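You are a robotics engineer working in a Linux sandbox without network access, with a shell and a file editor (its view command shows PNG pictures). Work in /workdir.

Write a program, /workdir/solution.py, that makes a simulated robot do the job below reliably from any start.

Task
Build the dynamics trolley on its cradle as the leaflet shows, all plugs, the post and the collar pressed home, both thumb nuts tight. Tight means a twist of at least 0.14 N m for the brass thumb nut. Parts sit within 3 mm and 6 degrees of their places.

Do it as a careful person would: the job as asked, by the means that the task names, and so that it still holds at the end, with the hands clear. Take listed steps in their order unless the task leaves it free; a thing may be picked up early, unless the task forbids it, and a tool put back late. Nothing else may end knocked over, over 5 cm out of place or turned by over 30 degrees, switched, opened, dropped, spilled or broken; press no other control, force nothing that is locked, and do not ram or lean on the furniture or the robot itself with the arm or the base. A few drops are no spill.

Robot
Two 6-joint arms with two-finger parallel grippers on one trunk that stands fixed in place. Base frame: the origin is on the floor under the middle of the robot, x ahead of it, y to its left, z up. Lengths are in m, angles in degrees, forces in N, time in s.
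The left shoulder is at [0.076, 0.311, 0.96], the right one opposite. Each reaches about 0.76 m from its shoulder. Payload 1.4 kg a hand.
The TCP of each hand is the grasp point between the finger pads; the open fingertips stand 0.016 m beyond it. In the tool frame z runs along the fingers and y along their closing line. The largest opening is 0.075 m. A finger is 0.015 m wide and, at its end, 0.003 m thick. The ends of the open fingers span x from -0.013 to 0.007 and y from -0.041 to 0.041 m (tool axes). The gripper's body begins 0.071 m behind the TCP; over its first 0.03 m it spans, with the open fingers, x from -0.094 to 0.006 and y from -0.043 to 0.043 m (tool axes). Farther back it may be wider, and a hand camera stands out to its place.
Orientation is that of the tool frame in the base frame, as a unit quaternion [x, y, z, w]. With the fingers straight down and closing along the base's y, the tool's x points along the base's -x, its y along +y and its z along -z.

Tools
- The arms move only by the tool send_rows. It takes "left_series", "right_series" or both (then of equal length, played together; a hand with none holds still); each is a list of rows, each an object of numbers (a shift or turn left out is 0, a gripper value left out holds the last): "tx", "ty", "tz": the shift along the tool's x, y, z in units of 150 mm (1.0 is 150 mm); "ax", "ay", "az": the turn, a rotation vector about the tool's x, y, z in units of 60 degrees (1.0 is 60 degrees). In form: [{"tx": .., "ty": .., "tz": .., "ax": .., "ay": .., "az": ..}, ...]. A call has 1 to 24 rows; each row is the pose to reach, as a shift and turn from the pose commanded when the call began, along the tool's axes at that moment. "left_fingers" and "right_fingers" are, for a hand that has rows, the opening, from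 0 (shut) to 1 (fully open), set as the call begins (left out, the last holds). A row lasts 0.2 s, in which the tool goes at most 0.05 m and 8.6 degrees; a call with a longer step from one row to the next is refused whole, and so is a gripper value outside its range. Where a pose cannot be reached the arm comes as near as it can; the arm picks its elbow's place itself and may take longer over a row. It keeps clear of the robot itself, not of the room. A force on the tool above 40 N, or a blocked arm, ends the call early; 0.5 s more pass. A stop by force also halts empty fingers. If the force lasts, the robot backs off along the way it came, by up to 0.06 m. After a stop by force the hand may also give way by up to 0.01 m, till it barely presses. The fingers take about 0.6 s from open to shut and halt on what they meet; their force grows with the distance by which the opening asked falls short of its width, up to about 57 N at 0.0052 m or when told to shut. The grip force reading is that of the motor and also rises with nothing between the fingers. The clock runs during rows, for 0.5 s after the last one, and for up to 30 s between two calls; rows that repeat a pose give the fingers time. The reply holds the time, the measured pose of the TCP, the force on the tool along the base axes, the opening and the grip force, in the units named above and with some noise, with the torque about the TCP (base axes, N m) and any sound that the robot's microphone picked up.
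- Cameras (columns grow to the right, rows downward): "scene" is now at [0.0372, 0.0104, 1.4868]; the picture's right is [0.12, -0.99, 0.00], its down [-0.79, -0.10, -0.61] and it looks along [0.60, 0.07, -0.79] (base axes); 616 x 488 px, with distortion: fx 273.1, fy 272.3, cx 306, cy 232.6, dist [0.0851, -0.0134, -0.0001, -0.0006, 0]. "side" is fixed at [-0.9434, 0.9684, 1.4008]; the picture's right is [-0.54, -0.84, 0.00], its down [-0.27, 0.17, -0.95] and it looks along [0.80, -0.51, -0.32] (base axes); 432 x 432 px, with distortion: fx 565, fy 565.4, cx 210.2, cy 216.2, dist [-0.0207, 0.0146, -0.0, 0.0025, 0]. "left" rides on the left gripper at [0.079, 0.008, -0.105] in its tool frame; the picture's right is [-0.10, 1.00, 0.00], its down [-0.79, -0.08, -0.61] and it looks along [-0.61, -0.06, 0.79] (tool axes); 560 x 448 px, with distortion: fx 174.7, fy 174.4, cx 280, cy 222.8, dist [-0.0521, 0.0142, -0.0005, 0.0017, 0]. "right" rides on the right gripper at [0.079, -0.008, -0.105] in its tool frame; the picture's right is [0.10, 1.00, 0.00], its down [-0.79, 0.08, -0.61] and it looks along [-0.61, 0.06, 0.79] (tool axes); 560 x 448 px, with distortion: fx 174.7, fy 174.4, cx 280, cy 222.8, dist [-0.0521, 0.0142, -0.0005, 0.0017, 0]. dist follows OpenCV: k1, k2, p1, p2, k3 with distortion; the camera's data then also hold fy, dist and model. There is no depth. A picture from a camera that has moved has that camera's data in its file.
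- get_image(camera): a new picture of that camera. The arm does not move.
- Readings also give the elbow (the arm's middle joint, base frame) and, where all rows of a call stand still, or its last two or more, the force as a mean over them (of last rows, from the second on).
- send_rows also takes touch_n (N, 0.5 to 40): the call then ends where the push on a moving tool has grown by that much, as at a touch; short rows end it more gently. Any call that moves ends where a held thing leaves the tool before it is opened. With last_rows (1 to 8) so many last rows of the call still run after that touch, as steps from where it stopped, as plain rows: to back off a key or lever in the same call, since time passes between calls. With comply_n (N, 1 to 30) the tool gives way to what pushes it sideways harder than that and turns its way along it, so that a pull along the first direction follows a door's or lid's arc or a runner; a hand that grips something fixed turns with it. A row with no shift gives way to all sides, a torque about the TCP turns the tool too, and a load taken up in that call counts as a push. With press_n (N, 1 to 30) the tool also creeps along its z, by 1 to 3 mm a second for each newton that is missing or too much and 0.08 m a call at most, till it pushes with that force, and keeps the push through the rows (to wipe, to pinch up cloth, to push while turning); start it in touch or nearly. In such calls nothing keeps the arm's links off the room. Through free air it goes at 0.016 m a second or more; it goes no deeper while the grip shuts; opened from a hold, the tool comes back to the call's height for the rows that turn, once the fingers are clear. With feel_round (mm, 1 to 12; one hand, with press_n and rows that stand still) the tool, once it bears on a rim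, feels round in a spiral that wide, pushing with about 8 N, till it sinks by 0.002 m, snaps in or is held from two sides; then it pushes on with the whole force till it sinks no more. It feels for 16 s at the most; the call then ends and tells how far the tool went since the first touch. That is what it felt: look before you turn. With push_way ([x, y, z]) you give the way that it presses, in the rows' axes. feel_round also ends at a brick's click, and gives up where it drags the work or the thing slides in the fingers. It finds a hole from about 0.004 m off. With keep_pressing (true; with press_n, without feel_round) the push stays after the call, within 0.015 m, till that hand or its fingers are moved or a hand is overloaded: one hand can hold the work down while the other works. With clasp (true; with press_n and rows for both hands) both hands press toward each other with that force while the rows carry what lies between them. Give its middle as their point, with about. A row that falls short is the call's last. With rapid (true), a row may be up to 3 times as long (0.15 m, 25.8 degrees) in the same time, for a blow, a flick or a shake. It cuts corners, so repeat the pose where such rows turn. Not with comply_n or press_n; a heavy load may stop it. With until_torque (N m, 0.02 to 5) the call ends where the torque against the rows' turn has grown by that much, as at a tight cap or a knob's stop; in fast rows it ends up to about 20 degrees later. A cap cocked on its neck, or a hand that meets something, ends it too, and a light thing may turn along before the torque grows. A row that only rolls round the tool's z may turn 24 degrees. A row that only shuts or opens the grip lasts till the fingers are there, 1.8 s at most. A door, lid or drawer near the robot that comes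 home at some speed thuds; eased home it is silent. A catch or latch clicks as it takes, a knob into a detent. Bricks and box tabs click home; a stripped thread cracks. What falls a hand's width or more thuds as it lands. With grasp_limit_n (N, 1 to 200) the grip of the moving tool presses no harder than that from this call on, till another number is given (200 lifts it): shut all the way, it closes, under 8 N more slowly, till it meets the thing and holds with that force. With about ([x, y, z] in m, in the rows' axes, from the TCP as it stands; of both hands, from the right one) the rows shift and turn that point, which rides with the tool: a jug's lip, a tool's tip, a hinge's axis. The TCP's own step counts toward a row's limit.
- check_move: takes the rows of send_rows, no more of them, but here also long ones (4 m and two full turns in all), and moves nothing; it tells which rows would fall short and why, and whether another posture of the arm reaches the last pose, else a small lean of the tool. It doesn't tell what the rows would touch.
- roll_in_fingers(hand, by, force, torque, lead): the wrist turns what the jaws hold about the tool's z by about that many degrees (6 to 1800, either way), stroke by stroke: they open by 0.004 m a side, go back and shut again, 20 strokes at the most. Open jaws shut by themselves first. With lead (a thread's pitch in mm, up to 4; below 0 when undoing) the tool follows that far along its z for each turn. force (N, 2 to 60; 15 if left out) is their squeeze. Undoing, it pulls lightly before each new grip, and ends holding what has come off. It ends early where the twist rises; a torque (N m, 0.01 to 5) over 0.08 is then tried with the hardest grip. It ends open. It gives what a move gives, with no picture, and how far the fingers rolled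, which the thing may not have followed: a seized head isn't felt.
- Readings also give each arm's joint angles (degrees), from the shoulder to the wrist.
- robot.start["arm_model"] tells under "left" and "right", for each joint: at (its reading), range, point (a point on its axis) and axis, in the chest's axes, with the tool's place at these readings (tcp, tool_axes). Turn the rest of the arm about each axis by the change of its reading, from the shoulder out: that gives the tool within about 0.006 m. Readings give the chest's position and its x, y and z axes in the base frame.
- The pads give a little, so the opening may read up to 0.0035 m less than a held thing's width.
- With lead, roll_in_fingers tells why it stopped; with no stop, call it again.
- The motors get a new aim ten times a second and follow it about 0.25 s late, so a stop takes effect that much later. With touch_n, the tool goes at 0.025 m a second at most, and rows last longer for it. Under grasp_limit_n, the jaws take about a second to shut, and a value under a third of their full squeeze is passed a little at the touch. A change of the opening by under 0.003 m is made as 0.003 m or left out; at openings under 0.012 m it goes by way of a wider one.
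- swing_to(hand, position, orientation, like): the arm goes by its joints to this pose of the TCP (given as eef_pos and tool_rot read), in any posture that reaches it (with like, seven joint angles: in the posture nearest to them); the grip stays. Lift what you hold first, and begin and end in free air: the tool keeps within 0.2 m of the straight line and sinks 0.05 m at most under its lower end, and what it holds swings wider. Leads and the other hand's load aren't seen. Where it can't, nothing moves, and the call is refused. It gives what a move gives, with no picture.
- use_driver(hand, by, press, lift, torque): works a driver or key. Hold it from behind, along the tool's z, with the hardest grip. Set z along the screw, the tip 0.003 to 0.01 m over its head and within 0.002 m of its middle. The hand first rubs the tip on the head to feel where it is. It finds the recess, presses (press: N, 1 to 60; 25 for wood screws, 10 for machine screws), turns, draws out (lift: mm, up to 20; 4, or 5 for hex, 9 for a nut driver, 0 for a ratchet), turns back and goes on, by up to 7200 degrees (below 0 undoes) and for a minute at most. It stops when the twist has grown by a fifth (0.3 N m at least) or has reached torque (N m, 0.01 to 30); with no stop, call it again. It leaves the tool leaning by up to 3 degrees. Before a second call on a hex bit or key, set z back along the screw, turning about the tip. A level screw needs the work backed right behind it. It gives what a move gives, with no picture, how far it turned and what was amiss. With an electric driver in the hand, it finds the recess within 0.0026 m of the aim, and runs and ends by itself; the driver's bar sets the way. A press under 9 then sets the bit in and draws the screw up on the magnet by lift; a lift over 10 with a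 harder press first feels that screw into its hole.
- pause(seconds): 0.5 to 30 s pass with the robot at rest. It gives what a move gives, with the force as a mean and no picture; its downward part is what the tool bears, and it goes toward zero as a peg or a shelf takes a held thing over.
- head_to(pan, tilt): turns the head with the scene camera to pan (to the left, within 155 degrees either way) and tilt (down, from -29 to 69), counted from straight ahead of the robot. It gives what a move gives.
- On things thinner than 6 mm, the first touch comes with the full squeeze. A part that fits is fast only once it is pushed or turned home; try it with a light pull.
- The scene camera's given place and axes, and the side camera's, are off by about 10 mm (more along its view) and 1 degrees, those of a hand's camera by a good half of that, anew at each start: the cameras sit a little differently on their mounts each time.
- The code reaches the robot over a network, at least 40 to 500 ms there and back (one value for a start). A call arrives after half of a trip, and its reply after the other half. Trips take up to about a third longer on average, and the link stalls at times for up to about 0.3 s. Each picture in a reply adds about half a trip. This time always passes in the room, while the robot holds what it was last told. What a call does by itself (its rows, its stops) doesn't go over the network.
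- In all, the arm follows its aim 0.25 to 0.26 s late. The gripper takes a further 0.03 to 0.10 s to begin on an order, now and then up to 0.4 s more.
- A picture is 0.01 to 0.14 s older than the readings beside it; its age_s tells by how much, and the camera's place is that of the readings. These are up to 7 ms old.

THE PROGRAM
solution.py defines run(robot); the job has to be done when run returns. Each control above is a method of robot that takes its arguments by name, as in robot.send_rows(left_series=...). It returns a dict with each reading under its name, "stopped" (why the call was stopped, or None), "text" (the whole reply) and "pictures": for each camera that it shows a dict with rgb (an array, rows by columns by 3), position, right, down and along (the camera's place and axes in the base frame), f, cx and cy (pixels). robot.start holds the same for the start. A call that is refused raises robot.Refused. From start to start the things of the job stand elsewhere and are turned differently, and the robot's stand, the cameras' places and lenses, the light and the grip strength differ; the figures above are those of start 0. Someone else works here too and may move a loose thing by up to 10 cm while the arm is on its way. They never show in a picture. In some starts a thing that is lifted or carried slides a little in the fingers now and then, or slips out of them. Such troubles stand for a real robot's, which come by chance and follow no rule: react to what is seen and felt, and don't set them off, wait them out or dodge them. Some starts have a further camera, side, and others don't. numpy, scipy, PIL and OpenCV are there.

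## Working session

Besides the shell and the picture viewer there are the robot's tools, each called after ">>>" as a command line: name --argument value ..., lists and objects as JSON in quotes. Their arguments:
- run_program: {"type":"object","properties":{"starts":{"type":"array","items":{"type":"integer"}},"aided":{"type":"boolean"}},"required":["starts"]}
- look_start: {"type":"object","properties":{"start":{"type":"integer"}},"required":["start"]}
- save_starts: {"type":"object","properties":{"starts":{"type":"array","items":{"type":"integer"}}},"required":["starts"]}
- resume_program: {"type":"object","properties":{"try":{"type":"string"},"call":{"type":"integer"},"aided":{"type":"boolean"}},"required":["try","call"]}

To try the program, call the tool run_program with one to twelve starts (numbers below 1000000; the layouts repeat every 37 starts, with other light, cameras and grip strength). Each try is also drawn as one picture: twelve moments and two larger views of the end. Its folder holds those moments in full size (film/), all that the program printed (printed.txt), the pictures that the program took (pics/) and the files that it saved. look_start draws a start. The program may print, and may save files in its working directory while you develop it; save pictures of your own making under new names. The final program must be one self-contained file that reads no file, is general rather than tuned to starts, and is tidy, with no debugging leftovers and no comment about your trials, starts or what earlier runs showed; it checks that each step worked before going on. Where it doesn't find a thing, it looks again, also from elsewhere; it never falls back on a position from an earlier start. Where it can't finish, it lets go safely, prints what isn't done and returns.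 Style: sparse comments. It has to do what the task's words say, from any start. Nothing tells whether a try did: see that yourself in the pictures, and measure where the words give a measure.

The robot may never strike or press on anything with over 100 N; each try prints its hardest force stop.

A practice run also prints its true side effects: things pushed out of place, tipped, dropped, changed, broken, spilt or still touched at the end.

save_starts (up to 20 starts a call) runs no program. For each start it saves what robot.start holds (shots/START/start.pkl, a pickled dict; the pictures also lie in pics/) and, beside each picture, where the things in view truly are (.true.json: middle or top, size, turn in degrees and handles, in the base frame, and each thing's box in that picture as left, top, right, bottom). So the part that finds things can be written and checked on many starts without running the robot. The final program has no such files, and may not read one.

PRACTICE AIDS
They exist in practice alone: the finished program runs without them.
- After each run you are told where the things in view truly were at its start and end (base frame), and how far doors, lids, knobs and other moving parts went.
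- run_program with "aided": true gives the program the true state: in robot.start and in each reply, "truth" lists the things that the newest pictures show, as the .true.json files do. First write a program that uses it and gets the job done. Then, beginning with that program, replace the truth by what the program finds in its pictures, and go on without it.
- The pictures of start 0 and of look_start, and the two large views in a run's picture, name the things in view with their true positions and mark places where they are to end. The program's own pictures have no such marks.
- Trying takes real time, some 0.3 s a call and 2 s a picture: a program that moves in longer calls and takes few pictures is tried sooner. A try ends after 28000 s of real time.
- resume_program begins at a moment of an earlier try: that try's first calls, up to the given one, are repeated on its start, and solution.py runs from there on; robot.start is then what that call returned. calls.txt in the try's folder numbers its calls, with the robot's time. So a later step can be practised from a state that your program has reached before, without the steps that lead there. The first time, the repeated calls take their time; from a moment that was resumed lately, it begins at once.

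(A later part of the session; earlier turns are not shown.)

```bash
cd /workdir && cat src/h_find.py src/l_run.py
```

```text
class Finder(Cell):
    """Finds the cradle, the boards and the parts."""

    HEAD_POSES = ((0, 52), (20, 48), (-20, 48), (0, 62))

    def __init__(self, robot):
        super().__init__(robot)
        self.kinds, self.parts, self.boards = make_kinds(), [], []
        self.cradle = self.add('cradle', cradle_shape(), self.table, np.eye(4))
        self.chassis = self.add('chassis', chassis_shape(), self.cradle, np.eye(4), (0.6, 0.6, 0.2), (0.1, 0.1, 0.5))
        for extras, places in BOARDS:
            board = self.add('board', Shape(BOARD, *extras), self.table, np.eye(4))
            self.boards.append(board)
            for name, place in places:
                kind = self.kinds[name]
                part = self.add(name, kind.shape, board, place, (0.6, 0.6, 0.3), (0.4, 0.4, 0.5))
                part.kind, part.seated, part.snapped, part.turned = kind, False, False, 0
                self.parts.append(part)

    def add(self, name, shape, parent, local, shift=0, degrees=0):
        body = Body(self.belief, name, shape, parent, local, np.zeros(6))
        body.loosen(spread(shift, degrees))
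        body.found = True
        self.things.append(body)
        return body

    def family(self, body):
        return [body] + [member for child in self.things if child.parent is body for member in self.family(child)]

    def park(self):
        for hand in self.hands:
            if np.abs(hand.q - hand.home).max() > 0.1:
                self.travel(hand, hand.home)

    def overview(self, pan, tilt):
        self.call(self.robot.head_to, pan=pan, tilt=tilt)
        picture = self.take_picture(None)
        self.head.put(None, picture.stated, np.zeros(6))
        self.head.loosen(spread((8, 8, 15), 1.0), picture.stated)
        return picture

    def top_view(self, picture, camera, height):
        """Points in a level plane over the table, and their tones as under a neutral light."""
        grid = np.stack(np.meshgrid(np.arange(170, 900, 3.0), np.arange(-800, 800, 3.0), TABLE + height, indexing='ij'), -1)[:, :, 0]
        local = apply(inv(camera.pose), grid)
        uv = picture.project(local)
        tones, seen = lookup(picture.tones(0.7), uv), picture.inside(uv) & (local[..., 2] > 0)
        middle = seen & (np.abs(grid[..., 0] - 520) < 220) & (np.abs(grid[..., 1]) < 650)
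        tones = tones - np.median(tones[middle], 0) + tone(1.07 * np.array(GREY))
        return grid, np.where(seen[..., None], tones, 9)

    @staticmethod
    def spots(grid, likeness, size, count):
        """The middles of the best patches of about that size."""
        score = cv2.GaussianBlur(likeness.astype(np.float32), (0, 0), size / 10)
        for _ in range(count):
            k = np.unravel_index(score.argmax(), score.shape)
            if score[k] > 0.08:
                yield grid[k]
            score[norm(grid - grid[k]) < size] = 0

    def guess(self, picture, camera, body, poses, reach, blur):
        """Tries the body at each pose with level shifts within reach; returns the best scores and shifted poses."""
        bodies, scores, shifted = self.bodies(), np.zeros(len(poses)), list(poses)
        wanted = [bodies.index(b) for b in self.family(body)]
        for n, pose in enumerate(poses):
            body.local = inv(body.parent.pose) @ pose
            outline = Outline(picture, camera.pose, [(b.shape, b.pose) for b in bodies], wanted, 2.0)
            if len(outline.uv) >= 10:
                pick = self.belief.random.permutation(len(outline.uv))[:160]
                slope = outline.slope[pick, :, :2]
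                line = np.linspace(-reach, reach, min(int(reach * np.median(norm(slope)) / blur) * 2 + 3, 31))
                shifts = np.array(list(itertools.product(line, line)))
                uv = outline.uv[pick] + np.einsum('nij,kj->kni', slope, shifts)
                score = (outline.match(uv, blur, 1.2 * blur + 0.5, pick) - 0.15).sum(1) / np.sqrt(len(pick))
                scores[n], shifted[n] = score.max(), at(*shifts[score.argmax()]) @ pose
        body.local = inv(body.parent.pose) @ shifted[scores.argmax()]
        return scores, shifted

    def viewpoints(self, hand, point, distance, aside=-0.3):
        """Tool poses from which the hand's camera sees the point clear of the fingers, the sight lines, and their lengths."""
        heading = np.degrees(np.arctan2(*(point - hand.chain.points[0])[1::-1]))
        yaws = np.array([at(*point) @ turn(EZ, heading + a) for a in range(-100, 101, 20)])
        pitches = np.array([turn(EY, 180 - a) for a in range(-15, 106, 15)])
        rolls = np.array([turn(EZ, a) for a in range(-120, 121, 30)])
        backs = np.array([at(*-hand.mount[:3, 3] - k * distance * unit(np.array([aside, 0, 1]))) for k in (1, 1.2, 1.45, 1.75, 2.1)])
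        tools = (yaws[:, None, None, None] @ pitches[:, None, None] @ rolls[:, None] @ backs).reshape(-1, 4, 4)
        tools = tools[hand.room(tools) > 8]
        if len(tools):
            tools = tools[self.gaps(tools, hand_points(hand.name, hand.opening, False), 25) >= 25]
        sights = point - (tools @ hand.mount)[:, :3, 3]
        return tools, unit(sights), norm(sights)

    def view(self, hand, point, distance, choice=0):
        """Takes the camera to a viewpoint; each choice looks from another side."""
        tools, sights, lengths = self.viewpoints(hand, point, distance)
        costs = 50 * (lengths / distance + sights[:, 2]) + 0.15 * np.degrees(np.abs(hand.joints(tools) - hand.home)[:, 3:]).sum(1)
        for _ in range(choice if len(tools) else 0):
            costs += 100 * (sights @ sights[costs.argmin()] > 0.83)
        for T in tools[np.argsort(costs)]:
            if self.clearance(hand, [hand.joints(T)], 20)[0] >= 20:
                self.travel(hand, T)
                return True
        return False

    def nearest_hands(self, point):
        return sorted(self.hands, key=lambda hand: norm(hand.chain.points[0] - point))

    def on_table(self):
        return [b for root in [self.cradle] + self.boards + self.parts if root.parent is self.table and root.found for b in self.family(root)]

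    def surroundings(self, part):
        root = part
        while root.parent in self.things:
            root = root.parent
        if root is part and part.parent not in self.hands:
            return [b for b in self.on_table() if b is not part and norm(b.pose[:3, 3] - part.pose[:3, 3]) < 300]
        return [b for b in self.family(root) if b is not part]

    def showing(self, part, eyes):
        """How well a part's edges match the last pictures of some hands."""
        bodies, total, count = self.bodies(), 0, 0
        for eye in eyes:
            outline = Outline(eye.picture, eye.camera.pose, [(b.shape, b.pose) for b in bodies], [bodies.index(part)])
            if len(outline.uv):
                share = min(len(outline.uv), 60)
                total, count = total + share * outline.match().mean(), count + share
        return total / (count + 5)

    def locate(self, part, eyes, guesses, frame=None):
        """Fits a part to those pictures from one guess after another, till it shows well. A guess is a place and its doubt."""
        before, best = self.belief.save(), (-np.inf, None, None)
        for n, (local, doubt) in enumerate(guesses):
            for order in itertools.permutations(eyes) if n else [eyes]:
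                self.belief.restore(before)
                part.local = local
                part.loosen(doubt, frame)
                for eye in order:
                    self.belief.fit(eye.picture, eye.camera, self.bodies(), [part])
                score = self.showing(part, eyes)
                merit = score - (0.16 / len(eyes) + (0.02 * n if n < 3 else 0.15)) * (n > 0)
                if merit > best[0]:
                    best = merit, score, self.belief.save()
            if best[1] > (0.65 if n < 2 else 0.3):
                break
        self.belief.restore(best[2])
        return best[1]

    def find_fixtures(self):
        fixtures = [(self.cradle, BLUE, 45, 150)] + [(board, WOOD, 22, 260) for board in self.boards]
        for pan, tilt in self.HEAD_POSES:
            picture = self.overview(pan, tilt)
            for body, *_ in fixtures:
                body.local = at(z=-2000)
            for body, colour, height, size in fixtures:
                grid, tones = self.top_view(picture, self.head, height)
                spots = self.spots(grid, likeness(tones, colour), size, 3)
                poses = [at(x, y, TABLE) @ turn(EZ, yaw) for x, y, _ in spots for yaw in range(-138, -40, 6)]
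                self.guess(picture, self.head, body, poses, 36, 1.6)
                body.put(self.table, body.local, spread((25, 25, 0.2), (0.05, 0.05, 4)))
            scores = self.belief.see(picture, self.head, self.bodies(), self.on_table())
            if all(scores.get(body, 0) > 0.45 for body, *_ in fixtures):
                self.table.shape, self.room.shape = room_shapes(*self.cradle.pose[:2, 3])
                return scores
        raise Trouble('the cradle and the boards were not found')

    def survey(self):
        for hand in self.hands:
            self.swing(hand, hand.q)
        for hand in self.hands:
            self.travel(hand, hand.home)
        seen = self.find_fixtures()
        for hand, board in zip(self.hands, sorted(self.boards, key=lambda b: -b.pose[1, 3])):
            for fixture in (board, self.cradle):
                for choice in range(3):
                    self.view(hand, fixture.middle, 270, choice)
                    scores = self.look(hand, *self.family(fixture))
                    if scores.get(fixture, 0) > 0.45:
                        seen.update((body, max(score, seen.get(body, 0))) for body, score in scores.items())
                        break
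                else:
                    raise Trouble(f'the {hand.name} camera does not show the {fixture.name}')
            self.travel(hand, hand.home)
        for part in self.parts:
            if seen.get(part, 0) < 0.25:
                self.lose(part)
        return seen

    def lose(self, part, near=None):
        """Takes a part out of the known scene; near is where to look for it first."""
        if part.found:
            part.near = part.pose[:3, 3] if near is None else near
        part.put(self.table, at(z=-2000), np.zeros(6))
        part.found = False

    def strange(self, picture, camera, colour):
        """Where on the table a small patch of a colour shows that nothing known explains."""
        grid, tones = self.top_view(picture, camera, 18)
        eye = camera.pose[:3, 3]
        colours = cast(eye, unit(grid - eye).reshape(-1, 3), [(b.shape, b.pose) for b in self.bodies()])[2].reshape(grid.shape)
        known = tone(cv2.GaussianBlur(np.abs(colours).astype(np.float32), (0, 0), 1))
        way = tone(np.array(colour)) - known
        share = np.clip(((tones - known) * way).sum(-1) / ((way ** 2).sum(-1) + 0.03), 0, 1.3)
        like = np.minimum(share, 1) * np.exp(-0.5 * (norm(tones - known - share[..., None] * way) / 0.2) ** 2)
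        over_table = self.table.shape.distance(apply(inv(self.table.pose), grid), 30) < 19
        like = (like * (colours[..., 0] >= 0) * over_table).astype(np.float32)
        return grid, np.maximum(like - cv2.medianBlur((like * 255).astype(np.uint8), 25) / 255, 0)

    def inspect(self, part, spot):
        """Looks at a spot from two sides to see if and how the part lies there."""
        hand = self.nearest_hands(spot)[0]
        heights = spot[2] + 60 - np.arange(0, 80.0)
        column = np.c_[np.tile(spot[:2], (80, 1)), heights][:, None]
        floor = heights[np.argmax(self.gaps(np.eye(4), column, 1, only=[self.table, self.cradle] + self.boards) < 0.5)]
        poses = [at(*spot[:2], floor) @ turn(EZ, yaw) @ rest for rest in resting_poses(part.kind) for yaw in range(0, 360, 10)]
        total = 0
        for choice in range(2):
            self.lose(part)
            if not self.view(hand, np.r_[spot[:2], floor + 10], 170, choice):
                return False
            self.look(hand, *self.on_table())
            scores, poses = self.guess(hand.picture, hand.camera, part, poses, 5 if choice else 22, 1.0 if choice else 1.6)
            order = np.argsort(-(total + scores))[:40]
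            total, poses = (total + scores)[order], [poses[k] for k in order]
        part.put(self.table, inv(self.table.pose) @ poses[0], spread((2, 2, 0.6), (1.5, 1.5, 5)))
        part.found = self.belief.see(hand.picture, hand.camera, self.bodies(), [part]).get(part, 0) > 0.45
        if not part.found:
            self.lose(part)
        return part.found

    def search(self, part):
        self.lose(part)
        tried = []
        for pan, tilt in self.HEAD_POSES:
            self.park()
            picture = self.overview(pan, tilt)
            self.belief.see(picture, self.head, self.bodies(), self.on_table())
            grid, like = self.strange(picture, self.head, part.kind.colour)
            like *= 0.5 + 0.5 * np.exp(-(norm((grid - part.near)[..., :2]) / 200) ** 4)
            for spot in self.spots(grid, like, 30, 3):
                if all(norm(spot - other) > 15 for other in tried):
                    tried.append(spot)
                    if self.inspect(part, spot):
                        return self.nearest_hands(spot)[0]
        raise Trouble(f'the {part.name} was not found')

    def refind(self, part):
        """Looks from two sides whether a part is about where it should be, and searches for it if not; returns the hand that looked."""
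        if part.found:
            part.loosen(spread((3, 3, 2), 5))
            point = part.middle
            hand, scores = self.nearest_hands(point)[0], []
            for choice in range(2):
                if self.view(hand, point, 170, choice):
                    scores.append(self.look(hand, *self.surroundings(part), part).get(part, 0))
            if scores and max(scores) > part.kind.shows + 0.2 and np.mean(scores) > part.kind.shows + 0.08:
                return hand
        return self.search(part)


def resting_poses(kind):
    """The ways in which a part can lie on a level surface, with its middle over the origin."""
    hard = [s for s in kind.shape.solids if s.hard]
    middle = np.average([s.corners.mean(0) for s in hard], 0, [s.hull.volume for s in hard])
    planes = Solid(np.vstack([s.corners for s in hard]), None).planes
    heights = -(planes[:, :3] @ middle + planes[:, 3])
    poses, downs = [], []
    for k in np.argsort(heights):
        down = planes[k, :3]
        stable = (planes[:, :3] @ (middle + heights[k] * down) + planes[:, 3]).max() < 0.01
        if stable and all((kind.same[:, :3, :3] @ other @ down).max() < 0.97 for other in downs):
            downs.append(down)
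            T = np.eye(4)
            side = unit(np.cross(down, (0.36, 0.48, 0.8)))
            T[:3, :3] = side, np.cross(side, down), -down
            poses.append(at(z=heights[k]) @ T @ at(*-middle))
    return poses
class Builder(Turner):
    """Works through the leaflet and deals with what goes wrong."""

    ATTEMPTS = 6

    def __init__(self, robot):
        super().__init__(robot)
        self.todo = list(STEPS)

    def bring(self, part, attempt):
        """Takes a part from wherever it is to its seat; returns the hands that have it in view."""
        whim, grips = 0.5 * attempt, None
        if self.holder(part):
            if attempt % 3 != 2:
                _, grips = self.plan(part, self.grip_on(part), whim)
            if grips is None:
                self.set_down(part)
        if part.snapped:
            return []
        if grips is None:
            if attempt or not part.found:
                eye = self.refind(part)
                if self.is_home(part) or part.kind.pressed and self.is_started(part):
                    return [eye]
            _, grips = self.plan(part, None, whim)
            if part.name == 'card' and (grips is None or grips[0].hand.room(part.pose @ grips[0].pose) < 2):
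                self.draw(part, whim)
                return self.bring(part, 3 * attempt)
            if grips is None:
                raise Trouble(f'no grip brings the {part.name} to its place')
            self.grasp(part, grips[0])
        for grip in grips[1:]:
            self.hand_over(part, grip)
        eyes = self.insert(part)
        self.release(part)
        return eyes

    def come_to_rest(self, hand):
        part = hand.held
        if part and part.parent is not hand:
            hand.held = None
        elif part and not self.grips_something(hand):
            hand.held = None
            self.lose(part, hand.pose[:3, 3])
        self.relax(hand)
        if not hand.synced:
            self.swing(hand, hand.q + hand.bias)

    def get_clear(self, hand):
        other, part = self.other(hand), hand.held
        if not part and other.held and norm(hand.pose[:3, 3] - other.pose[:3, 3]) < 150:
            self.back_off(hand)
        elif part and (part.snapped or part.kind.pressed and self.is_started(part)):
            self.release(part)
        elif self.clearance(hand, [hand.q], 10)[0] < 10:
            if part:
                self.slide(hand, at(z=part.travel + 10) @ hand.pose, 6, free=False)
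            else:
                self.let_go(hand)

    def withdraw(self):
        """Gets both hands into free air, whatever they were doing."""
        loaded_first = sorted(self.hands, key=lambda hand: -norm(hand.aim - hand.q))
        empty_first = sorted(self.hands, key=lambda hand: hand.held is not None)
        for action, hands in ((self.come_to_rest, loaded_first), (self.get_clear, empty_first)):
            for hand in hands:
                with contextlib.suppress(Trouble):
                    action(hand)

    def persist(self, what, action):
        """Calls an action with the number of the attempt till it works."""
        for attempt in range(self.ATTEMPTS):
            try:
                if attempt:
                    self.withdraw()
                return action(attempt)
            except FAULTS as trouble:
                print(f'{what.capitalize()}, attempt {attempt + 1}: {trouble}.')
        raise Trouble(f'{what} failed')

    def lean(self, card):
        """Lets the card go in a little aslant, as its slot allows, if the arms are too short to hold it upright there."""
        poses, widths, costs, _ = card.kind.grips
        for degrees, hand in itertools.product((0, 1.5, -1.5, 3, -3, 4.5, -4.5), self.hands):
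            stand = Stand(self, hand, card, card.carrier.pose @ card.place @ turn(EX, degrees), poses, widths, card.travel + 18, 1)
            stand.costs[stand.room < 4] = np.inf
            if len(stand.choice(costs, 6)) == 6:
                card.place = card.place @ turn(EX, degrees)
                return

    def mount(self, name, carrier, place, travel):
        part = self.current = min((p for p in self.parts if p.name == name and not p.seated), key=lambda p: not p.found)
        part.carrier, part.place, part.travel = next(b for b in self.things if b.name == carrier), place, travel

        if name == 'card':
            self.lean(part)

        def fit(attempt):
            eyes = self.bring(part, attempt) if not part.seated else []
            if not part.seated:
                self.confirm(part, eyes)
            for eye in eyes[1:]:
                self.travel(eye, eye.home)

        self.persist(f'fitting the {name}', fit)
        if name == 'nut':
            self.persist('tightening the nut', lambda attempt: self.tighten(part))

    def build(self):
        self.persist('looking round', lambda attempt: self.survey())
        while self.todo:
            self.mount(*self.todo[0])
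            del self.todo[0]
        self.persist('parking the hands', lambda attempt: self.park())

    def give_up(self):
        """Lays down what is held and takes the hands away, as far as that can be done."""
        def lay_down():
            for part in filter(self.holder, self.parts):
                self.set_down(part)

        for action in (self.withdraw, lay_down, self.park):
            try:
                action()
            except FAULTS as trouble:
                print(f'While clearing away: {trouble}.')


def run(robot):
    builder = Builder(robot)
    try:
        builder.build()
    except Trouble as trouble:
        builder.give_up()
        print(f'Stopped: {trouble}. Not done:', ', '.join(name for name, *_ in builder.todo) or 'parking the hands')
    else:
        print('The trolley is built.')
```

```bash
cd /workdir && cat dev/lib.py dev/go.py dev/mock.py dev/ed.py; cat src/k_turn.py
```

```text
import sys,os,pickle,time,glob,traceback,json
sys.path.insert(0,'/workdir/dev')
for _f in sorted(glob.glob(os.environ.get('SRC','/workdir/src')+'/*.py')): exec(compile(open(_f).read(),_f,'exec'))
np.set_printoptions(precision=2,suppress=True,linewidth=170)
from show import grid,lab
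from truth import things
def overlay(pic,cam,bodies,wanted,scale=3,box=None,flip=True):
    im=cv2.resize(np.clip(pic.rgb[...,::-1],0,255).astype(np.uint8),None,fx=scale,fy=scale,interpolation=cv2.INTER_CUBIC)
    o=Outline(pic,cam,[(b.shape,b.pose) for b in bodies],[bodies.index(b) for b in wanted],3)
    if len(o.uv):
        for (u,v),m in zip((o.uv+.5)*scale-.5,o.match()): cv2.circle(im,(int(u*16),int(v*16)),13,(0,255,0) if m>.3 else (255,0,255),-1,cv2.LINE_AA,4)
    if box: im=im[box[1]*scale:box[3]*scale,box[0]*scale:box[2]*scale]
    return cv2.rotate(im,cv2.ROTATE_180) if flip else im
class Rec:
    """Records all calls."""
    def __init__(s,robot,n=0): s.robot=robot; s.start=robot.start; s.Refused=robot.Refused; s.log=[]; s.n=n; s.t=0; s.truth=s.last_truth=None
    def __getattr__(s,name):
        if name.startswith('__'): raise AttributeError(name)
        def f(**k):
            r=getattr(s.robot,name)(**k); s.n+=1; s.log.append((s.n,name,k,r)); s.t=r.get('time_s',s.t)
            if 'truth' in r: s.last_truth=r['truth']
            if 'truth' in r and name=='get_image': s.truth=r['truth']
            return r
        return f
    def save(s): pickle.dump((s.start,s.log),open('log.pkl','wb'))
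class Replay:
    Refused=RuntimeError
    def __init__(s,run): s.start,s.log=pickle.load(open(glob.glob(f'/workdir/runs/{run}/log.pkl')[0],'rb')); s.i=0; s.n=0; s.t=0; s.truth=s.last_truth=None
    def __getattr__(s,name):
        if name.startswith('__'): raise AttributeError(name)
        def f(**k):
            n,nm,kk,r=s.log[s.i]; assert nm==name,(n,nm,name); s.i+=1; s.n=n; s.t=r.get('time_s',s.t)
            if 'truth' in r: s.last_truth=r['truth']
            if 'truth' in r and name=='get_image': s.truth=r['truth']
            return r
        return f
def dump(c,name):
    r=c.robot; c.robot=None
    try:
        class P(pickle.Pickler):
            def persistent_id(s,o):
                for k,v in c.kinds.items():
                    if o is v: return ('kind',k)
                    if o is v.shape: return ('shape',k)
                if o is c.kinds: return ('kinds',0)
        for h in c.hands: h.picture._tones={}
        P(open(name,'wb')).dump(c)
    finally: c.robot=r
def load(name,robot=None):
    kinds=make_kinds()
    class U(pickle.Unpickler):
        def persistent_load(s,p): return kinds if p[0]=='kinds' else kinds[p[1]] if p[0]=='kind' else kinds[p[1]].shape
    c=U(open(name,'rb')).load(); c.robot=robot; return c
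def fmt(v,n=1): return '['+' '.join(f'{x:.{n}f}' for x in np.ravel(v))+']'
def six(d): return fmt(d[:3])+fmt(np.degrees(d[3:]))
NAMES={'wheel set':'wheel set','ballast block':'ballast','trolley deck':'deck','brass mass':'brass mass','red mass':'red mass','timing card':'card','axle keeper':'keeper','brass thumb nut':'nut','mass post':'post','grip collar':'collar','card clip':'clip','red buffer':'buffer','tow hitch':'tow eye'}
def talkative(base):
    class Dev(base):
        def say(s,*a): print(f'#{s.robot.n} {s.robot.t:.0f}s',*a,flush=True)
        def call(s,control,**k):
            r=super().call(control,**k)
            extra=[l for l in r['text'].split('\n') if l.strip() and not l.startswith(('time_s','left_','right_','chest','head')) and 'joints allow' not in l]
            if extra: s.say('   TEXT',' | '.join(extra)[:400],fmt(max((h.force for h in s.hands),key=norm)))
            return r
        def look(s,hand,*wanted):
            sc=super().look(hand,*wanted); s.compare()
            if wanted:
                p=s.current if s.current in wanted else None; first=wanted[0]
                if p or not (s.current and s.holder(s.current)): s.say(f'  look {hand.name[0]}',first.name,f'{sc.get(first,9):.2f}',*([p.name,f'{sc.get(p,9):.2f}'] if p else []))
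                s.picture(hand,p or s.current or first,wanted)
            return sc
        def true(s,part,ref=None):
            ts=[t for t in s.robot.last_truth or [] if NAMES.get(t['name'])==part.name]
            if not ts: return 'T?'
            t=min(ts,key=lambda t:norm(np.array(t['centre'])*1000-part.middle))
            return 'T'+fmt(np.array(t['centre'])*1000-(part.middle if ref is None else ref))+f"/{t['tilt']}"
        def state(s,part):
            o=s.offset(part); h=s.holder(part)
            return fmt(o[0])+f'{o[1]:.0f} '+s.true(part,apply(part.carrier.pose@part.place,part.shape.centre))+(' F'+fmt(h.force,0) if h else '')
        def locate(s,part,eyes,*a):
            before=part.local.copy(); t=time.time(); r=super().locate(part,eyes,*a)
            s.say('  locate',''.join(e.name[0] for e in eyes),f'{r:.2f}','moved',six(unstep(inv(before)@part.local)),s.true(part),f'{time.time()-t:.0f}s' if time.time()-t>4 else '')
            for e in eyes: s.picture(e,part,list(dict.fromkeys(s.family(s.cradle)+[part])),e.pn)
            return r
        def take_picture(s,hand):
            r=super().take_picture(hand)
            if hand: hand.pn=s.robot.n
            return r
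        def sink(s,part,h):
            if h<part.travel: s.say('  ready',s.state(part))
            super().sink(part,h); s.say('  sunk',s.state(part))
        def has_entered(s,part):
            n=s.robot.n; r=super().has_entered(part)
            if s.robot.n>n: s.say('  pushed',r,s.state(part))
            return r
        def feel_along(s,part,*a):
            n=s.robot.n; r=super().feel_along(part,*a); s.say('  felt',r,s.robot.n-n,s.state(part)); return r
        def enter(s,part,eyes,*a):
            r=super().enter(part,eyes,*a); s.say('ENTER',part.name,a,r,'lean',round(np.degrees(np.arccos(np.clip(-eyes[0].pose[2,2],-1,1)))),len(eyes)); return r
        def push(s,hand,force,point):
            super().push(hand,force,point)
            if norm(force)>8: s.say('  press',fmt(force,0),s.state(s.current),fmt(hand.force,0))
        def push_home(s,part,eyes):
            r=super().push_home(part,eyes); s.say('HOME',part.name,r,part.snapped,s.state(part)); return r
        def review(s,part,eyes):
            r=super().review(part,eyes); s.say('REVIEW',part.name,f'{r:.2f}',s.state(part)); return r
        def poke(s,part,*a):
            s.say('POKE',part.name); return super().poke(part,*a)
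        def follow(s,hand,path,*a,**k):
            try: super().follow(hand,path,*a,**k)
            except Trouble: s.say('FOLLOW',fmt(np.degrees(path[-1])),fmt(np.degrees(hand.q-path[-1]))); raise
        def persist(s,what,action):
            def act(attempt):
                try: return action(attempt)
                except Exception as e:
                    s.say('TROUBLE',type(e).__name__,e,'<'.join(f.name+str(f.lineno) for f in traceback.extract_tb(e.__traceback__)[::-1] if 'lib.py' not in f.filename)); raise
            return super().persist(what,act)
        def compare(s):
            told=s.__dict__.setdefault('_told',{})
            for t in s.robot.truth or []:
                ps=[p for p in s.parts if p.name==NAMES.get(t['name'])]
                if ps and all(p.found for p in ps) and s.robot.n>14:
                    d=min((np.array(t['centre'])*1000-apply(p.pose,p.shape.centre) for p in ps),key=norm)
                    if norm(d)>9 and norm(told.get(t['name'],0)-d)>6: s.say('  TRUTH',t['name'],fmt(d,0),t['centre'],t['yaw'],t['tilt']); told[t['name']]=d
        def settle(s,hand,*a,**k):
            n=s.robot.n; r=super().settle(hand,*a,**k)
            if r>1: s.say(f'  settle {r:.2f} in',s.robot.n-n)
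            return r
        def picture(s,hand,p,wanted,n=None):
            n=n or s.robot.n
            os.makedirs('ov',exist_ok=True)
            uv=hand.picture.project(apply(inv(hand.camera.pose),apply(p.pose,p.shape.centre)))
            u,v=np.clip(uv,(90,70),hand.picture.size-(90,70)).astype(int)
            try: cv2.imwrite(f'ov/{n:04d}.jpg',lab(overlay(hand.picture,hand.camera.pose,s.bodies(),list(wanted),3,(u-90,v-70,u+90,v+70)),f'{n} {hand.name[0]} {p.name}'))
            except Exception as e: print(e)
        def twists(s,*a):
            out=[]
            try:
                for t in super().twists(*a): out.append(t); yield t
            finally: s.say('  twists',fmt(out,2),a[1].turned,f'{a[0].opening:.1f}')
        def strokes(s,*a):
            h,g=super().strokes(*a); s.say('STROKES',h.name,len(g),round(np.degrees(np.arccos(np.clip(-g[0,2,2],-1,1))))); return h,g
        def close_on(s,part,grip,*a):
            try: super().close_on(part,grip,*a)
            finally: s.say('  closed',f'{grip.hand.opening:.1f}/{grip.width:.1f}',six(unstep(inv(part.pose@grip.pose)@grip.hand.pose)))
        def plan(s,part,*a):
            t=time.time(); r=super().plan(part,*a); s.focus=part
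            lean=lambda T:round(np.degrees(np.arccos(np.clip(-T[2,2],-1,1))))
            s.say('PLAN',part.name,f'{r[0]:.1f}',[(g.hand.name[0],round(float(g.width)),lean(part.pose@g.pose)) for g in r[1] or []],f'{time.time()-t:.0f}s'); return r
        def inspect(s,part,spot):
            r=super().inspect(part,spot); s.say('inspect',part.name,fmt(spot),r,six(unstep(part.pose))); return r
    Dev.__qualname__=Dev.__name__='Dev'; globals()['Dev']=Dev
    return Dev
def sheet(run,ns,cols=3):
    d=glob.glob(f'/workdir/runs/{run}*')[0]
    fs=[f for f in sorted(glob.glob(d+'/ov/*.jpg')) if int(f[-8:-4]) in ns]
    grid([cv2.imread(f) for f in fs],cols)
import contextlib
TOP=globals().get('Builder') or Turner
def refresh(c):
    c.cradle.shape=cradle_shape(); c.chassis.shape=chassis_shape(); c.table.shape,c.room.shape=room_shapes(*c.cradle.pose[:2,3])
    for b,(extras,_) in zip(c.boards,BOARDS): b.shape=Shape(BOARD,*extras)
@contextlib.contextmanager
def quiet():
    with open('log.txt','w') as f, contextlib.redirect_stdout(f): yield
    print(''.join(open('log.txt').readlines()[-1:])[:200])
def zoom(run,ns,cols=3,crop=(120,90,420,330),s=1):
    d=glob.glob(f'/workdir/runs/{run}*')[0]; ims=[]
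    for n in ns:
        im=cv2.imread(f'{d}/ov/{n:04d}.jpg')[crop[1]:crop[3],crop[0]:crop[2]]; ims.append(lab(cv2.resize(im,None,fx=s,fy=s,interpolation=cv2.INTER_AREA if s<1 else cv2.INTER_CUBIC),n))
    grid(ims,cols)
"""python3 dev/go.py FIRST LAST [RUN CALL]: writes a dev solution.py"""
import sys,glob
a,b=sys.argv[1:3]
if len(sys.argv)>3:
    d=glob.glob(f'/workdir/runs/{sys.argv[3]}*')[0]
    init=f"r=Rec(robot,{sys.argv[4]}); c=load('{d}/s{sys.argv[4]}.pkl',r); refresh(c)"; first='pass'
else: init='r=Rec(robot); c=Dev(r)'; first="c.persist('survey',lambda a:c.survey()); c.say('surveyed'); dump(c,f's{r.n}.pkl')"
open('/workdir/solution.py','w').write(f'''import sys; sys.path.insert(0,'/workdir/dev')
from lib import *
Dev=talkative(TOP)
def run(robot):
    {init}
    with quiet():
        try:
            {first}
            for k in range({a},{b}):
                c.mount(*STEPS[k]); c.say('DONE',k,STEPS[k][0]); dump(c,f's{{r.n}}.pkl')
            c.park()
        except Exception: traceback.print_exc(file=sys.stdout); dump(c,f'x{{r.n}}.pkl')
    r.save()
''')
import sys; sys.path.insert(0,'/workdir/tmp')
from pl import *
def mock(c,verbose=False):
    W={}
    def follow(hand,path,**k):
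        hand.q=hand.aim=path[-1]; c.rows=getattr(c,'rows',0)+len(path)
        if k.get('opening') is not None: hand.opening=k['opening']
    def send(hand,aims,opening=None,**k):
        if opening is not None: hand.opening=opening or W[hand]
    co,w=c.close_on,c.watch
    def close_on(p,g,*a): W[g.hand]=g.width; co(p,g,*a)
    def watch(hand,part,*a):
        t=time.time(); r=w(hand,part,*a); s=[part.pose[:3,3]-h.camera.pose[:3,3] for h in [hand]+r]
        c.seen=(f'{norm(s[1]):.0f}mm{np.degrees(np.arccos(unit(s[0])@unit(s[1]))):.0f}d' if r else 'NOEYE')+(f'({time.time()-t:.0f}s)' if time.time()-t>4 else ''); return r
    c.follow,c.send,c.close_on,c.watch=follow,send,close_on,watch
    c.look=lambda h,*w:{b:1 for b in w}; c.swing=lambda *a:None; c.settle=lambda *a,**k:0; c.push=lambda *a,**k:None; c.study=lambda *a:None; c.review=lambda *a:1; c.has_entered=lambda p:True
    return c
class Edit:
    def __init__(s,f): s.f='/workdir/'+(f if '/' in f else [x for x in ('src/'+y for y in __import__('os').listdir('/workdir/src')) if x.startswith('src/'+f+'_')][0]); s.s=open(s.f).read()
    def __call__(s,a,b):
        assert a in s.s,a
        s.s=s.s.replace(a,b); open(s.f,'w').write(s.s); return s
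    def between(s,a,b,new):
        i=s.s.index(a); j=s.s.index(b,i) if b else len(s.s); s.s=s.s[:i]+new+s.s[j:]; open(s.f,'w').write(s.s); return s
class Turner(Fitter):
    """Screws the thumb nuts down."""

    THREAD, FULL_TURN, NOTCH = 5.8, 2150, 15
    # The twist is taken well over the 0.14 N m that are asked, since the joints feel it only roughly.
    SQUEEZE, TIGHT = 42, 0.22

    def strokes(self, nut, seat):
        """A hand, and its grips in the seat's frame along the longest clockwise stroke that it can make."""
        poses, widths, costs, _ = nut.kind.grips
        chosen = np.flatnonzero((poses[:, 2, 2] < -0.3) & (costs < costs.min() + 1))
        best, count = (-np.inf, None, None), len(nut.kind.same)
        for hand in self.hands:
            stand = Stand(self, hand, nut, seat, poses[chosen], widths[chosen] + 4, 6, 1)
            for n, i in enumerate(chosen):
                ring = np.tile(stand.costs[n], 2)
                for first, length in itertools.product(range(count), range(4, 12)):
                    merit = length - 1.5 * ring[first:first + length].max() - 2 * costs[i]
                    if merit > best[0]:
                        tools = stand.tools[n, (first + np.arange(length)[::-1]) % count]
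                        gap = self.gaps(tools, hand_points(hand.name, widths[i] + PLAY + 4), 6.5, [nut]).min()
                        steady = np.abs(np.diff(hand.joints(tools), axis=0)).max() < 1
                        merit -= 0.7 * (6.5 - gap)
                        if steady and gap > 2.5 and merit > best[0]:
                            best = merit, hand, inv(seat) @ tools
        if best[1] is None:
            raise Trouble('no hand can turn the nut')
        return best[1:]

    def nut_place(self, nut, turned):
        return at(z=-self.THREAD * min(turned / self.FULL_TURN, 1)) @ nut.place

    def arc(self, hand, nut, grips, advance):
        """Joint angles along a stroke, which follows the thread and bears down a little."""
        places = [self.nut_place(nut, nut.turned + advance * k) for k in range(len(grips))]
        return [hand.nearest(T) for T in at(z=-0.5) @ nut.carrier.pose @ np.array(places) @ grips]

    def twists(self, hand, nut, path):
        """Makes a stroke by half notches and yields the clockwise twist that the joints give at each."""
        for before, q in zip(path, path[1:]):
            for half in np.linspace(before, q, 5)[1:].reshape(2, 2, 6):
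                self.follow(hand, list(half), free=False)
                yield (hand.torque + np.cross(hand.pose[:3, 3] - nut.pose[:3, 3], hand.force) / 1000)[2]

    def tighten(self, nut):
        hand, grips = self.strokes(nut, nut.carrier.pose @ self.nut_place(nut, np.inf))
        width, sweep = nut.kind.grips[1][0], self.NOTCH * (len(grips) - 1)
        self.approach(nut, Grip(hand, grips[0], width + 4))
        self.slide(hand, nut.pose @ grips[0], 7, opening=width + PLAY + 4)

        def rewind():
            self.relax(hand, width + PLAY + 4)
            self.follow(hand, self.arc(hand, nut, grips, 0)[-2::-1], free=False)

        def take_hold():
            nut.local = self.nut_place(nut, nut.turned)
            if nut.turned % 500 < sweep:
                self.look(hand, *self.surroundings(nut))
            tool = nut.pose @ grips[0]
            self.settle(hand, tool, apply(tool, (0, 0, 12)), spread(1.3, 2), 3)
            self.shut(hand, nut, width, self.SQUEEZE)

        while nut.turned + sweep < self.FULL_TURN:
            take_hold()
            self.follow(hand, self.arc(hand, nut, grips, self.NOTCH)[1:], free=False)
            nut.turned += sweep
            rewind()
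        # Strokes with open fingers tell how much of the twist is the joints' own friction.
        idle = []
        for _ in range(2):
            idle.append(list(self.twists(hand, nut, self.arc(hand, nut, grips, 0))))
            rewind()
        felt, limit, tight = [0], nut.turned + sweep + 450, False
        while nut.turned < limit and not tight:
            take_hold()
            for twist, friction in zip(self.twists(hand, nut, self.arc(hand, nut, grips, self.NOTCH)), np.mean(idle, 0)):
                nut.turned += self.NOTCH / 2
                felt.append(twist - friction)
                tight = np.mean(felt[-2:]) > self.TIGHT + 0.08 * (nut.turned < self.FULL_TURN + 20)
                if tight:
                    break
            else:
                rewind()
        self.let_go(hand)
        nut.put(nut.carrier, self.nut_place(nut, np.inf), spread((0.3, 0.3, 2.5), 0.5))
        self.look(hand, *self.family(self.cradle))
        left = self.height(nut) + self.THREAD
        if not tight or left > 2.5:
            nut.turned = self.FULL_TURN * np.clip(1 - left / self.THREAD, 0, 0.9)
            raise Trouble('the nut is not tight')
        nut.put(nut.carrier, self.nut_place(nut, np.inf), spread(0.3, 0.5))
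```

```bash
cd /workdir && cat src/i_plan.py; cat tmp/hy.py tmp/hs.py; cat tmp/ev.py
```

```text
Grip = collections.namedtuple('Grip', 'hand pose width')
PAD = np.array([(x, 0, z) for x in np.arange(-9.7, 5.6) for z in np.arange(-9.5, 16) if x > -4.5 - (16 - z)])
TIPS = np.array([(-4.7, 0, 16), (5.8, 0, 16)])
PLAY = 7.0


def make_grips(kind):
    """Tool poses in the part's frame with their widths, costs that grow as the hold gets poorer, and a thinned choice."""
    grips = []
    for frame, half, axes in kind.holds:
        for k, degrees, flip in itertools.product(map('xyz'.index, axes), range(0, 360, 10), BOTH):
            closing = flip * np.eye(3)[k]
            ahead = turn(np.eye(3)[k], degrees)[:3, :3] @ np.eye(3)[k - 1]
            facing = np.eye(4)
            facing[:3, :3] = np.c_[np.cross(closing, ahead), closing, ahead]
            reach = np.abs(ahead) @ half
            depths = np.arange(min(reach + 2.5, 13), max(3 - reach, -13), -0.5)
            points = hand_points('left', 2 * half[k] + 4)
            points = points[(points[:, 2] > -25) | (np.arange(len(points)) % 5 == 0)]
            for aside in (1, -2, -5, 4) if len(depths) else ():
                tools = facing @ np.array([at(aside, 0, depth - 16) for depth in depths])
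                deepest = bisect.bisect(tools, False, key=lambda T: kind.shape.distance(apply(frame @ T, points), 3).min() > 1.2)
                for n, T in enumerate(tools[deepest::5 if reach < 9 else 7]):
                    pad = apply(T, PAD)
                    pad = pad[(np.abs(pad) <= np.maximum(half, 2.5)).all(1)]
                    if len(pad) >= 17 and kind.shape.distance(apply(frame @ T, points), 3).min() > 1.2:
                        lever = np.cross(apply(frame, pad.mean(0)) - kind.shape.centre, frame[:3, k])
                        cost = 70 / len(pad) + 0.025 * norm(lever * (1, 1, 1 if kind.flips else 0.3)) + 0.05 * abs(aside - 1)
                        grips.append((frame @ T, 2 * half[k], cost, degrees % 30 == 0 and aside == 1 and n % 2 == 0))
    return tuple(map(np.array, zip(*grips)))


class Stand:
    """How well a hand, with each of some grips, gets at a part in a given pose."""

    def __init__(self, cell, hand, part, pose, grips, widths, lift, strain, rocked=False):
        self.cell, self.hand, self.part, self.widths = cell, hand, part, widths
        self.lifts = np.array([at(z=z) for z in np.arange(0, lift + 8, 8.0)])
        self.tools = pose @ part.kind.same @ grips[:, None]
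        room = np.minimum(hand.room(self.tools), hand.room(self.lifts[-1] @ self.tools))
        for x, y in itertools.product(BOTH, BOTH) if rocked and part.kind.corner.any() else ():
            room = np.minimum(room, hand.room(self.lifts[-1] @ pose @ part.kind.rocked(x, y) @ inv(pose) @ self.tools) + 3)
        lean = np.degrees(np.arccos(np.clip(-self.tools[..., 2, 2], -1, 1)))
        q = np.nan_to_num(np.degrees(hand.joints(self.tools)))
        # A leaning tool and a stretched arm both make the hand soft and clumsy.
        costs = strain * ((lean / 40) ** 2 + 0.006 * np.maximum(60 - q[..., 2], 0) ** 2) + np.abs(q[..., 5]) / 300
        costs += 0.12 * np.maximum(16 - room, 0) + np.maximum(5 - room, 0)
        self.costs, self.room = np.where((room > -2) & (lean < 82), costs, np.inf), room
        i, s = np.nonzero(self.costs < np.inf)
        if len(i):
            gaps = cell.gaps(self.tools[i, s], hand_points(hand.name, widths[i] + PLAY, False), 5, [part])
            self.costs[i, s] += np.where(gaps > 0, 0.1 * (5 - gaps), np.inf)
        self.checked = np.zeros(self.costs.shape, bool)

    def best(self, i):
        """The cost and the tool's pose for one grip, after a close check of the clearance."""
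        while True:
            s = self.costs[i].argmin()
            if self.checked[i, s] or self.costs[i, s] == np.inf:
                return self.costs[i, s], self.tools[i, s]
            points = hand_points(self.hand.name, self.widths[i] + PLAY)
            gap = self.cell.gaps(self.lifts @ self.tools[i, s], points, 5, [self.part]).min()
            self.costs[i, s] += 0.1 * (5 - gap) ** 2 + 6 * max(1.3 - gap, 0) if gap > 0 else np.inf
            self.checked[i, s] = True

    def choice(self, extra, count):
        """The best grips here, no two alike."""
        found = []
        for i in np.argsort(self.costs.min(1) + extra):
            if len(found) >= count or self.costs[i].min() == np.inf:
                break
            unlike = np.abs(self.tools[found, 0, :3] - self.tools[i, 0, :3]) * (25, 25, 25, 1)
            if (unlike.max((1, 2)) > 5.5).all() and self.best(i)[0] < np.inf:
                found.append(i)
        return found


class Planner(Finder):
    """Chooses the grips that bring a part to its seat, from hand to hand if need be."""

    HANDOVER = 3.0

    def plan(self, part, holding=None, whim=0.0):
        """Returns a cost and the grips in turn. holding is the grip in which the part already is; whim varies the choice."""
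        kind, seat = part.kind, part.carrier.pose @ part.place
        poses, widths, costs, plain = kind.grips
        costs = costs + whim * self.belief.random.random(len(costs))
        if holding:
            poses, widths = np.r_[poses, [holding.pose]], np.r_[widths, holding.width]
            costs, plain = np.r_[costs, 0], np.r_[plain, False]
        strain = 1.5 if kind.pressed else 1.0
        seats = {h: Stand(self, h, part, seat, poses, widths, part.travel + 10, strain, True) for h in self.hands}
        queue, order, starts, best = [], itertools.count(), {}, (np.inf, None)
        if holding:
            best = seats[holding.hand].best(len(poses) - 1)[0], [holding]
            starts[holding.hand] = [(0.0, len(poses) - 1, holding)]
        for hand in () if holding else self.hands:
            pick = Stand(self, hand, part, part.pose, poses, widths, 24, 0.5)

            def start(i):
                cost, tool = pick.best(i)
                return cost + costs[i], i, Grip(hand, inv(part.pose) @ tool, widths[i])

            floor = pick.costs.min(1) + seats[hand].costs.min(1) + costs
            for i in np.argsort(floor):
                if floor[i] < best[0] and start(i)[0] + seats[hand].best(i)[0] < best[0]:
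                    best = start(i)[0] + seats[hand].best(i)[0], [start(i)[2]]
            if best[0] > self.HANDOVER + 2:
                starts[hand] = [start(i) for i in pick.choice(costs, 70)]
        if best[0] < self.HANDOVER + 2:
            return best
        ends = {h: seats[h].choice(costs, 70) for h in self.hands}
        least = {h: min([seats[h].best(i)[0] + costs[i] for i in ends[h]], default=np.inf) for h in self.hands}
        rest = {h: self.HANDOVER + min(least[self.other(h)], least[h] + self.HANDOVER + 0.4) for h in self.hands}
        for hand, options in starts.items():
            for cost, i, grip in options:
                heapq.heappush(queue, (cost + rest[hand], next(order), cost, i, [grip], False))
        middle = np.flatnonzero(plain & (costs < 1.6))
        same = kind.same[::2] if kind.round else kind.same
        done = set()
        while queue and queue[0][0] < best[0] and len(done) < 150:
            _, _, cost, i, chain, last = heapq.heappop(queue)
            grip = chain[-1]
            if not last and (grip.hand, i) in done:
                continue
            if len(chain) > 1 and (self.hands_gap(*chain[-2:]) < 2.5 or self.meeting(part, *chain[-2:]) is None):
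                continue
            if last:
                return cost, chain
            done.add((grip.hand, i))
            taker = self.other(grip.hand)
            others = np.union1d(middle if len(chain) < 3 else [], ends[taker]).astype(int)
            tools = same @ poses[others, None]
            gaps = self.rough_gaps(grip, taker, tools, widths[others])
            for n, j in enumerate(others):
                for s in np.argsort(-gaps[n])[:3]:
                    if gaps[n, s] > 2.5:
                        total = cost + self.HANDOVER + costs[j] + 0.15 * (8 - gaps[n, s])
                        longer = chain + [Grip(taker, tools[n, s], widths[j])]
                        if j in ends[taker]:
                            whole = total + seats[taker].best(j)[0]
                            heapq.heappush(queue, (whole, next(order), whole, j, longer, True))
                        if len(chain) < 3:
                            heapq.heappush(queue, (total + rest[taker], next(order), total, j, longer, False))
        return best

    @staticmethod
    def rough_gaps(grip, taker, tools, widths):
        """Distances between a hand that grips and the other hand at many poses."""
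        gaps = np.full(tools.shape[:2], -1.0)
        n, s = np.nonzero(tools[..., :3, 2] @ grip.pose[:3, 2] < 0.6)
        shape = hand_shape(grip.hand.name, round(grip.width + PLAY / 2))
        for fine, stride in ((False, 1), (True, 7)):
            if len(n):
                points = hand_points(taker.name, widths[n] + PLAY / 2, fine)[:, ::stride]
                gaps[n, s] = shape.distance(apply(inv(grip.pose) @ tools[n, s], points), 8).min(1)
                n, s = n[gaps[n, s] > 2.5], s[gaps[n, s] > 2.5]
        return gaps

    @staticmethod
    def hands_gap(first, second):
        """The least distance between two hands on one part, as either opens and backs away."""
        backing, least = np.array([at(z=-z) for z in (0, 10, 22, 40)]), 8
        for one, two in ((first, second), (second, first)):
            points = apply(inv(one.pose) @ two.pose @ backing, hand_points(two.hand.name, two.width + PLAY))
            least = min(least, hand_shape(one.hand.name, round(one.width)).distance(points, 8).min())
            if least < 2.5:
                break
        return least

    def meeting(self, part, giver, taker):
        """A pose of the part over the free table at which both hands hold it at ease, or None."""
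        random = np.random.default_rng(1)
        poses = np.tile(np.eye(4), (2500, 1, 1))
        poses[:, :3, :3] = Rotation.random(len(poses), random).as_matrix()
        poses[:, :3, 3] = random.uniform((-170, -60, 130), (-100, 60, 260), (len(poses), 3)) + self.cradle.pose[:3, 3] * (1, 0.5, 1)
        room = np.minimum(giver.hand.room(poses @ giver.pose), taker.hand.room(poses @ taker.pose))
        good = np.flatnonzero(room > 10)
        poses, room = poses[good], room[good]
        for grip in (giver, taker) if len(good) else ():
            room = np.minimum(room, grip.hand.room(poses @ grip.pose @ at(z=-45)))
        for k in np.argsort(0.05 * poses[:, 2, 3] - np.minimum(room, 28))[:25]:
            tools = [poses[k] @ grip.pose for grip in (giver, taker)]
            free = min(self.gaps(T, hand_points(grip.hand.name, 75), 25, [part]) for T, grip in zip(tools, (giver, taker)))
            joints = giver.hand.joints(tools[0]), taker.hand.joints(tools[1])
            if room[k] > 10 and free >= 25 and self.arms_gap(giver.hand, *joints, 30, links_only=True) >= 20:
                return poses[k]
        return None
"""hy.py NAMES OUT: records all hypotheses for true and perturbed priors."""
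from ev import *
def stats(c,p,eyes):
    bodies=c.bodies(); out=[]
    for eye in eyes:
        o=Outline(eye.picture,eye.camera.pose,[(b.shape,b.pose) for b in bodies],[bodies.index(p)])
        out.append(o.match() if len(o.uv) else np.zeros(0))
    return out
def one(e):
    r=Fake(); c=load(e['f']+'.pkl',r); refresh(c); p=c.current; key=os.path.basename(e['f'])[9:]
    c.say=lambda *a:None; c.picture=lambda *a,**k:None; c.compare=lambda:None
    rec=pickle.load(open(e['f']+'.rec','rb'))[0]; r.replies=list(rec['replies']); hand=p.parent
    for h,o,q in zip(c.hands,rec['openings'],rec['q']): h.opening=o; h.moved_to(q)
    eyes=[c.hands[HANDS.index(n)] for n in rec['eyes']]
    for eye in eyes: c.look(eye,*(c.family(c.cradle) if rec['seat'] else []),*([hand] if eye is not hand and os.environ.get('FING') else []))
    before=c.belief.save(); prior=p.local.copy(); rng=np.random.default_rng(5); res=[]; ref=None
    for trial in range(3):
        local=prior
        if trial:
            a=rng.uniform(0,6.28); m=apply(ref,p.shape.centre); local=at(*rng.uniform(4,7)*np.array([np.cos(a),0,np.sin(a)]))@at(*m)@turn(EY,rng.normal(0,3))@at(*-m)@prior
        hs=[]
        for n,(shift,swing) in enumerate(((0.15,0.4),(2,1.5),(5,3))):
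            for order in itertools.permutations(eyes) if n else [eyes]:
                c.belief.restore(before); p.local=local; p.loosen(spread((shift,.1,shift),(.2,swing,.2)),hand.pose)
                for eye in order: c.belief.fit(eye.picture,eye.camera,c.bodies(),[p])
                if ref is None: ref=p.local.copy()
                d=lambda A,B:norm(apply(A,p.shape.centre)-apply(B,p.shape.centre))
                hs.append(dict(n=n,m=stats(c,p,eyes),jump=d(p.local,local),off=d(p.local,ref),rot=angle(p.local,ref)))
        res.append(hs)
    return key,e['name'],res
if __name__=='__main__':
    names=sys.argv[1].split(',')
    skip='0_0103 0_0176 1_0222 23_0242 30_0417 6_0105 9_0249 0_0308 2_0337 2_0373 23_0810 33_0237 16_0331 9_0229 0_0544 9_1211 0_1166 23_0552'.split()
    es=[e for e in index() if (names==['all'] or e['name'] in names) and os.path.basename(e['f'])[9:] not in skip]
    with multiprocessing.Pool(2) as pool: pickle.dump(pool.map(one,es,1),open(sys.argv[2],'wb'))
import pickle,sys,numpy as np
for key,name,res in pickle.load(open(sys.argv[1],'rb')):
    f=lambda h:'/'.join(f"{m.mean() if len(m) else 0:.2f}({len(m)})" for m in h['m'])
    sc=lambda h:sum(min(len(m),60)*m.mean() for m in h['m'] if len(m))/(sum(min(len(m),60) for m in h['m'])+5)
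    out=[]
    for hs in res:
        b=max(hs[1:],key=sc); out.append(f"{sc(hs[0]):.2f}>{sc(b):.2f} j{b['jump']:.0f} off{b['off']:.0f}")
    print(key,name[:4],f(res[0][0]),' || '.join(out))
"""ev.py NAMES [-v]: reruns study episodes."""
import sys; sys.path.insert(0,'/workdir/dev')
from lib import *
import lib
Dev=talkative(TOP); lib.Dev=Dev
class Fake:
    Refused=RuntimeError; n=t=0; truth=last_truth=None
    def get_image(s,camera):
        r=s.replies.pop(0); assert camera in r['pictures']; s.truth=s.last_truth=r.get('truth'); return r
def index():
    f='/workdir/tmp/ep/index.pkl'
    if not os.path.exists(f):
        out=[]; ends={}
        for g in sorted(glob.glob('/workdir/tmp/ep/*.rec')):
            run=os.path.basename(g)[:-9]; c=load(g[:-4]+'.pkl'); rec=pickle.load(open(g,'rb'))
            if run not in ends: ends[run]=[(x[0],x[3]['truth']) for x in pickle.load(open(f'/workdir/runs/{run}/log.pkl','rb'))[1] if x[1]=='get_image' and 'truth' in x[3]]
            p=c.current; seat=apply(p.carrier.pose@p.place,p.shape.centre); true=None
            done=[int(l.split()[0][1:]) for l in open(f'/workdir/runs/{run}/log.txt') if ' DONE ' in l or 'STROKES' in l]; done=[n for n in done if n>=rec[-1]['n']]
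            if done:
                for n,tr in ends[run]:
                    ts=[np.array(t['centre'])*1000 for t in tr if NAMES.get(t['name'])==p.name and norm(np.array(t['centre'])*1000-seat)<9]
                    if n>=done[0]-(3 if p.name=='nut' else 0) and ts: true=ts[0]; break
            out.append(dict(f=g[:-4],name=p.name,seat=rec[0]['seat'],true=true,n=len(rec)))
        pickle.dump(out,open(f,'wb'))
    return pickle.load(open(f,'rb'))
def episode(e,limit=4):
    r=Fake(); c=load(e['f']+'.pkl',r); refresh(c); p=c.current
    c.say=lambda *a:None; c.picture=lambda *a,**k:None; c.compare=lambda:None
    for rec in pickle.load(open(e['f']+'.rec','rb'))[:limit]:
        r.replies=list(rec['replies']); r.n=rec['n']
        for h,o,q in zip(c.hands,rec['openings'],rec['q']): h.opening=o; h.moved_to(q)
        eyes=[c.hands[HANDS.index(n)] for n in rec['eyes']]; before=p.local.copy(); p.place=rec['place']
        try: c.study(eyes,p,*(c.family(c.cradle) if rec['seat'] else []))
        except Trouble: return
        ts=[t for t in r.truth or [] if NAMES.get(t['name'])==p.name]
        t=min(ts,key=lambda t:norm(np.array(t['centre'])*1000-p.middle)) if ts else None
        err=tilt=None
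        if t and norm(np.array(t['centre'])*1000-p.middle)<20:
            if rec['seat'] and e['true'] is not None: err=(p.middle-apply(p.carrier.pose@p.place,p.shape.centre))-(np.array(t['centre'])*1000-e['true'])
            tilt=(np.degrees(np.arccos(np.clip(p.pose[2,2],-1,1))),t['tilt'])
        yield c,p,eyes,rec,unstep(inv(before)@p.local),err,tilt
def one(e):
    out=[]; errs=[]
    for c,p,eyes,rec,moved,err,tilt in episode(e,int(os.environ.get('N',2))):
        out.append(f"{c.showing(p,eyes):.2f} m{norm(moved[:3]):.1f}/{np.degrees(norm(moved[3:])):.0f}"+(fmt(err) if err is not None else '')+(f' t{tilt[0]:.0f}/{tilt[1]}' if tilt and p.name!='wheel set' else ''))
        if err is not None: errs=[np.r_[err,tilt[0]-tilt[1] if p.name!='wheel set' else 0]]
    return f"{os.path.basename(e['f'])[9:]} {e['name'][:5]} {'S' if e['seat'] else 'H'} "+' | '.join(out),errs
if __name__=='__main__':
    names=sys.argv[1].split(','); E=collections.defaultdict(list)
    es=[e for e in index() if (names==['all'] or e['name'] in names) and ('-s' not in sys.argv or e['seat'] and e['true'] is not None)]
    with multiprocessing.Pool(2) as pool:
        for e,(line,errs) in zip(es,pool.imap(one,es)):
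            E[e['name']]+=errs
            if '-v' in sys.argv: print(line,flush=True)
    E['ALL']=sum(E.values(),[])
    for k,v in E.items():
        if v: v=np.array(v); print(k,len(v),'mean',fmt(v.mean(0)),'rms',fmt(np.sqrt((v**2).mean(0)),2),'lat med/p90',fmt(np.percentile(norm(v[:,:2]),(50,90))))
```

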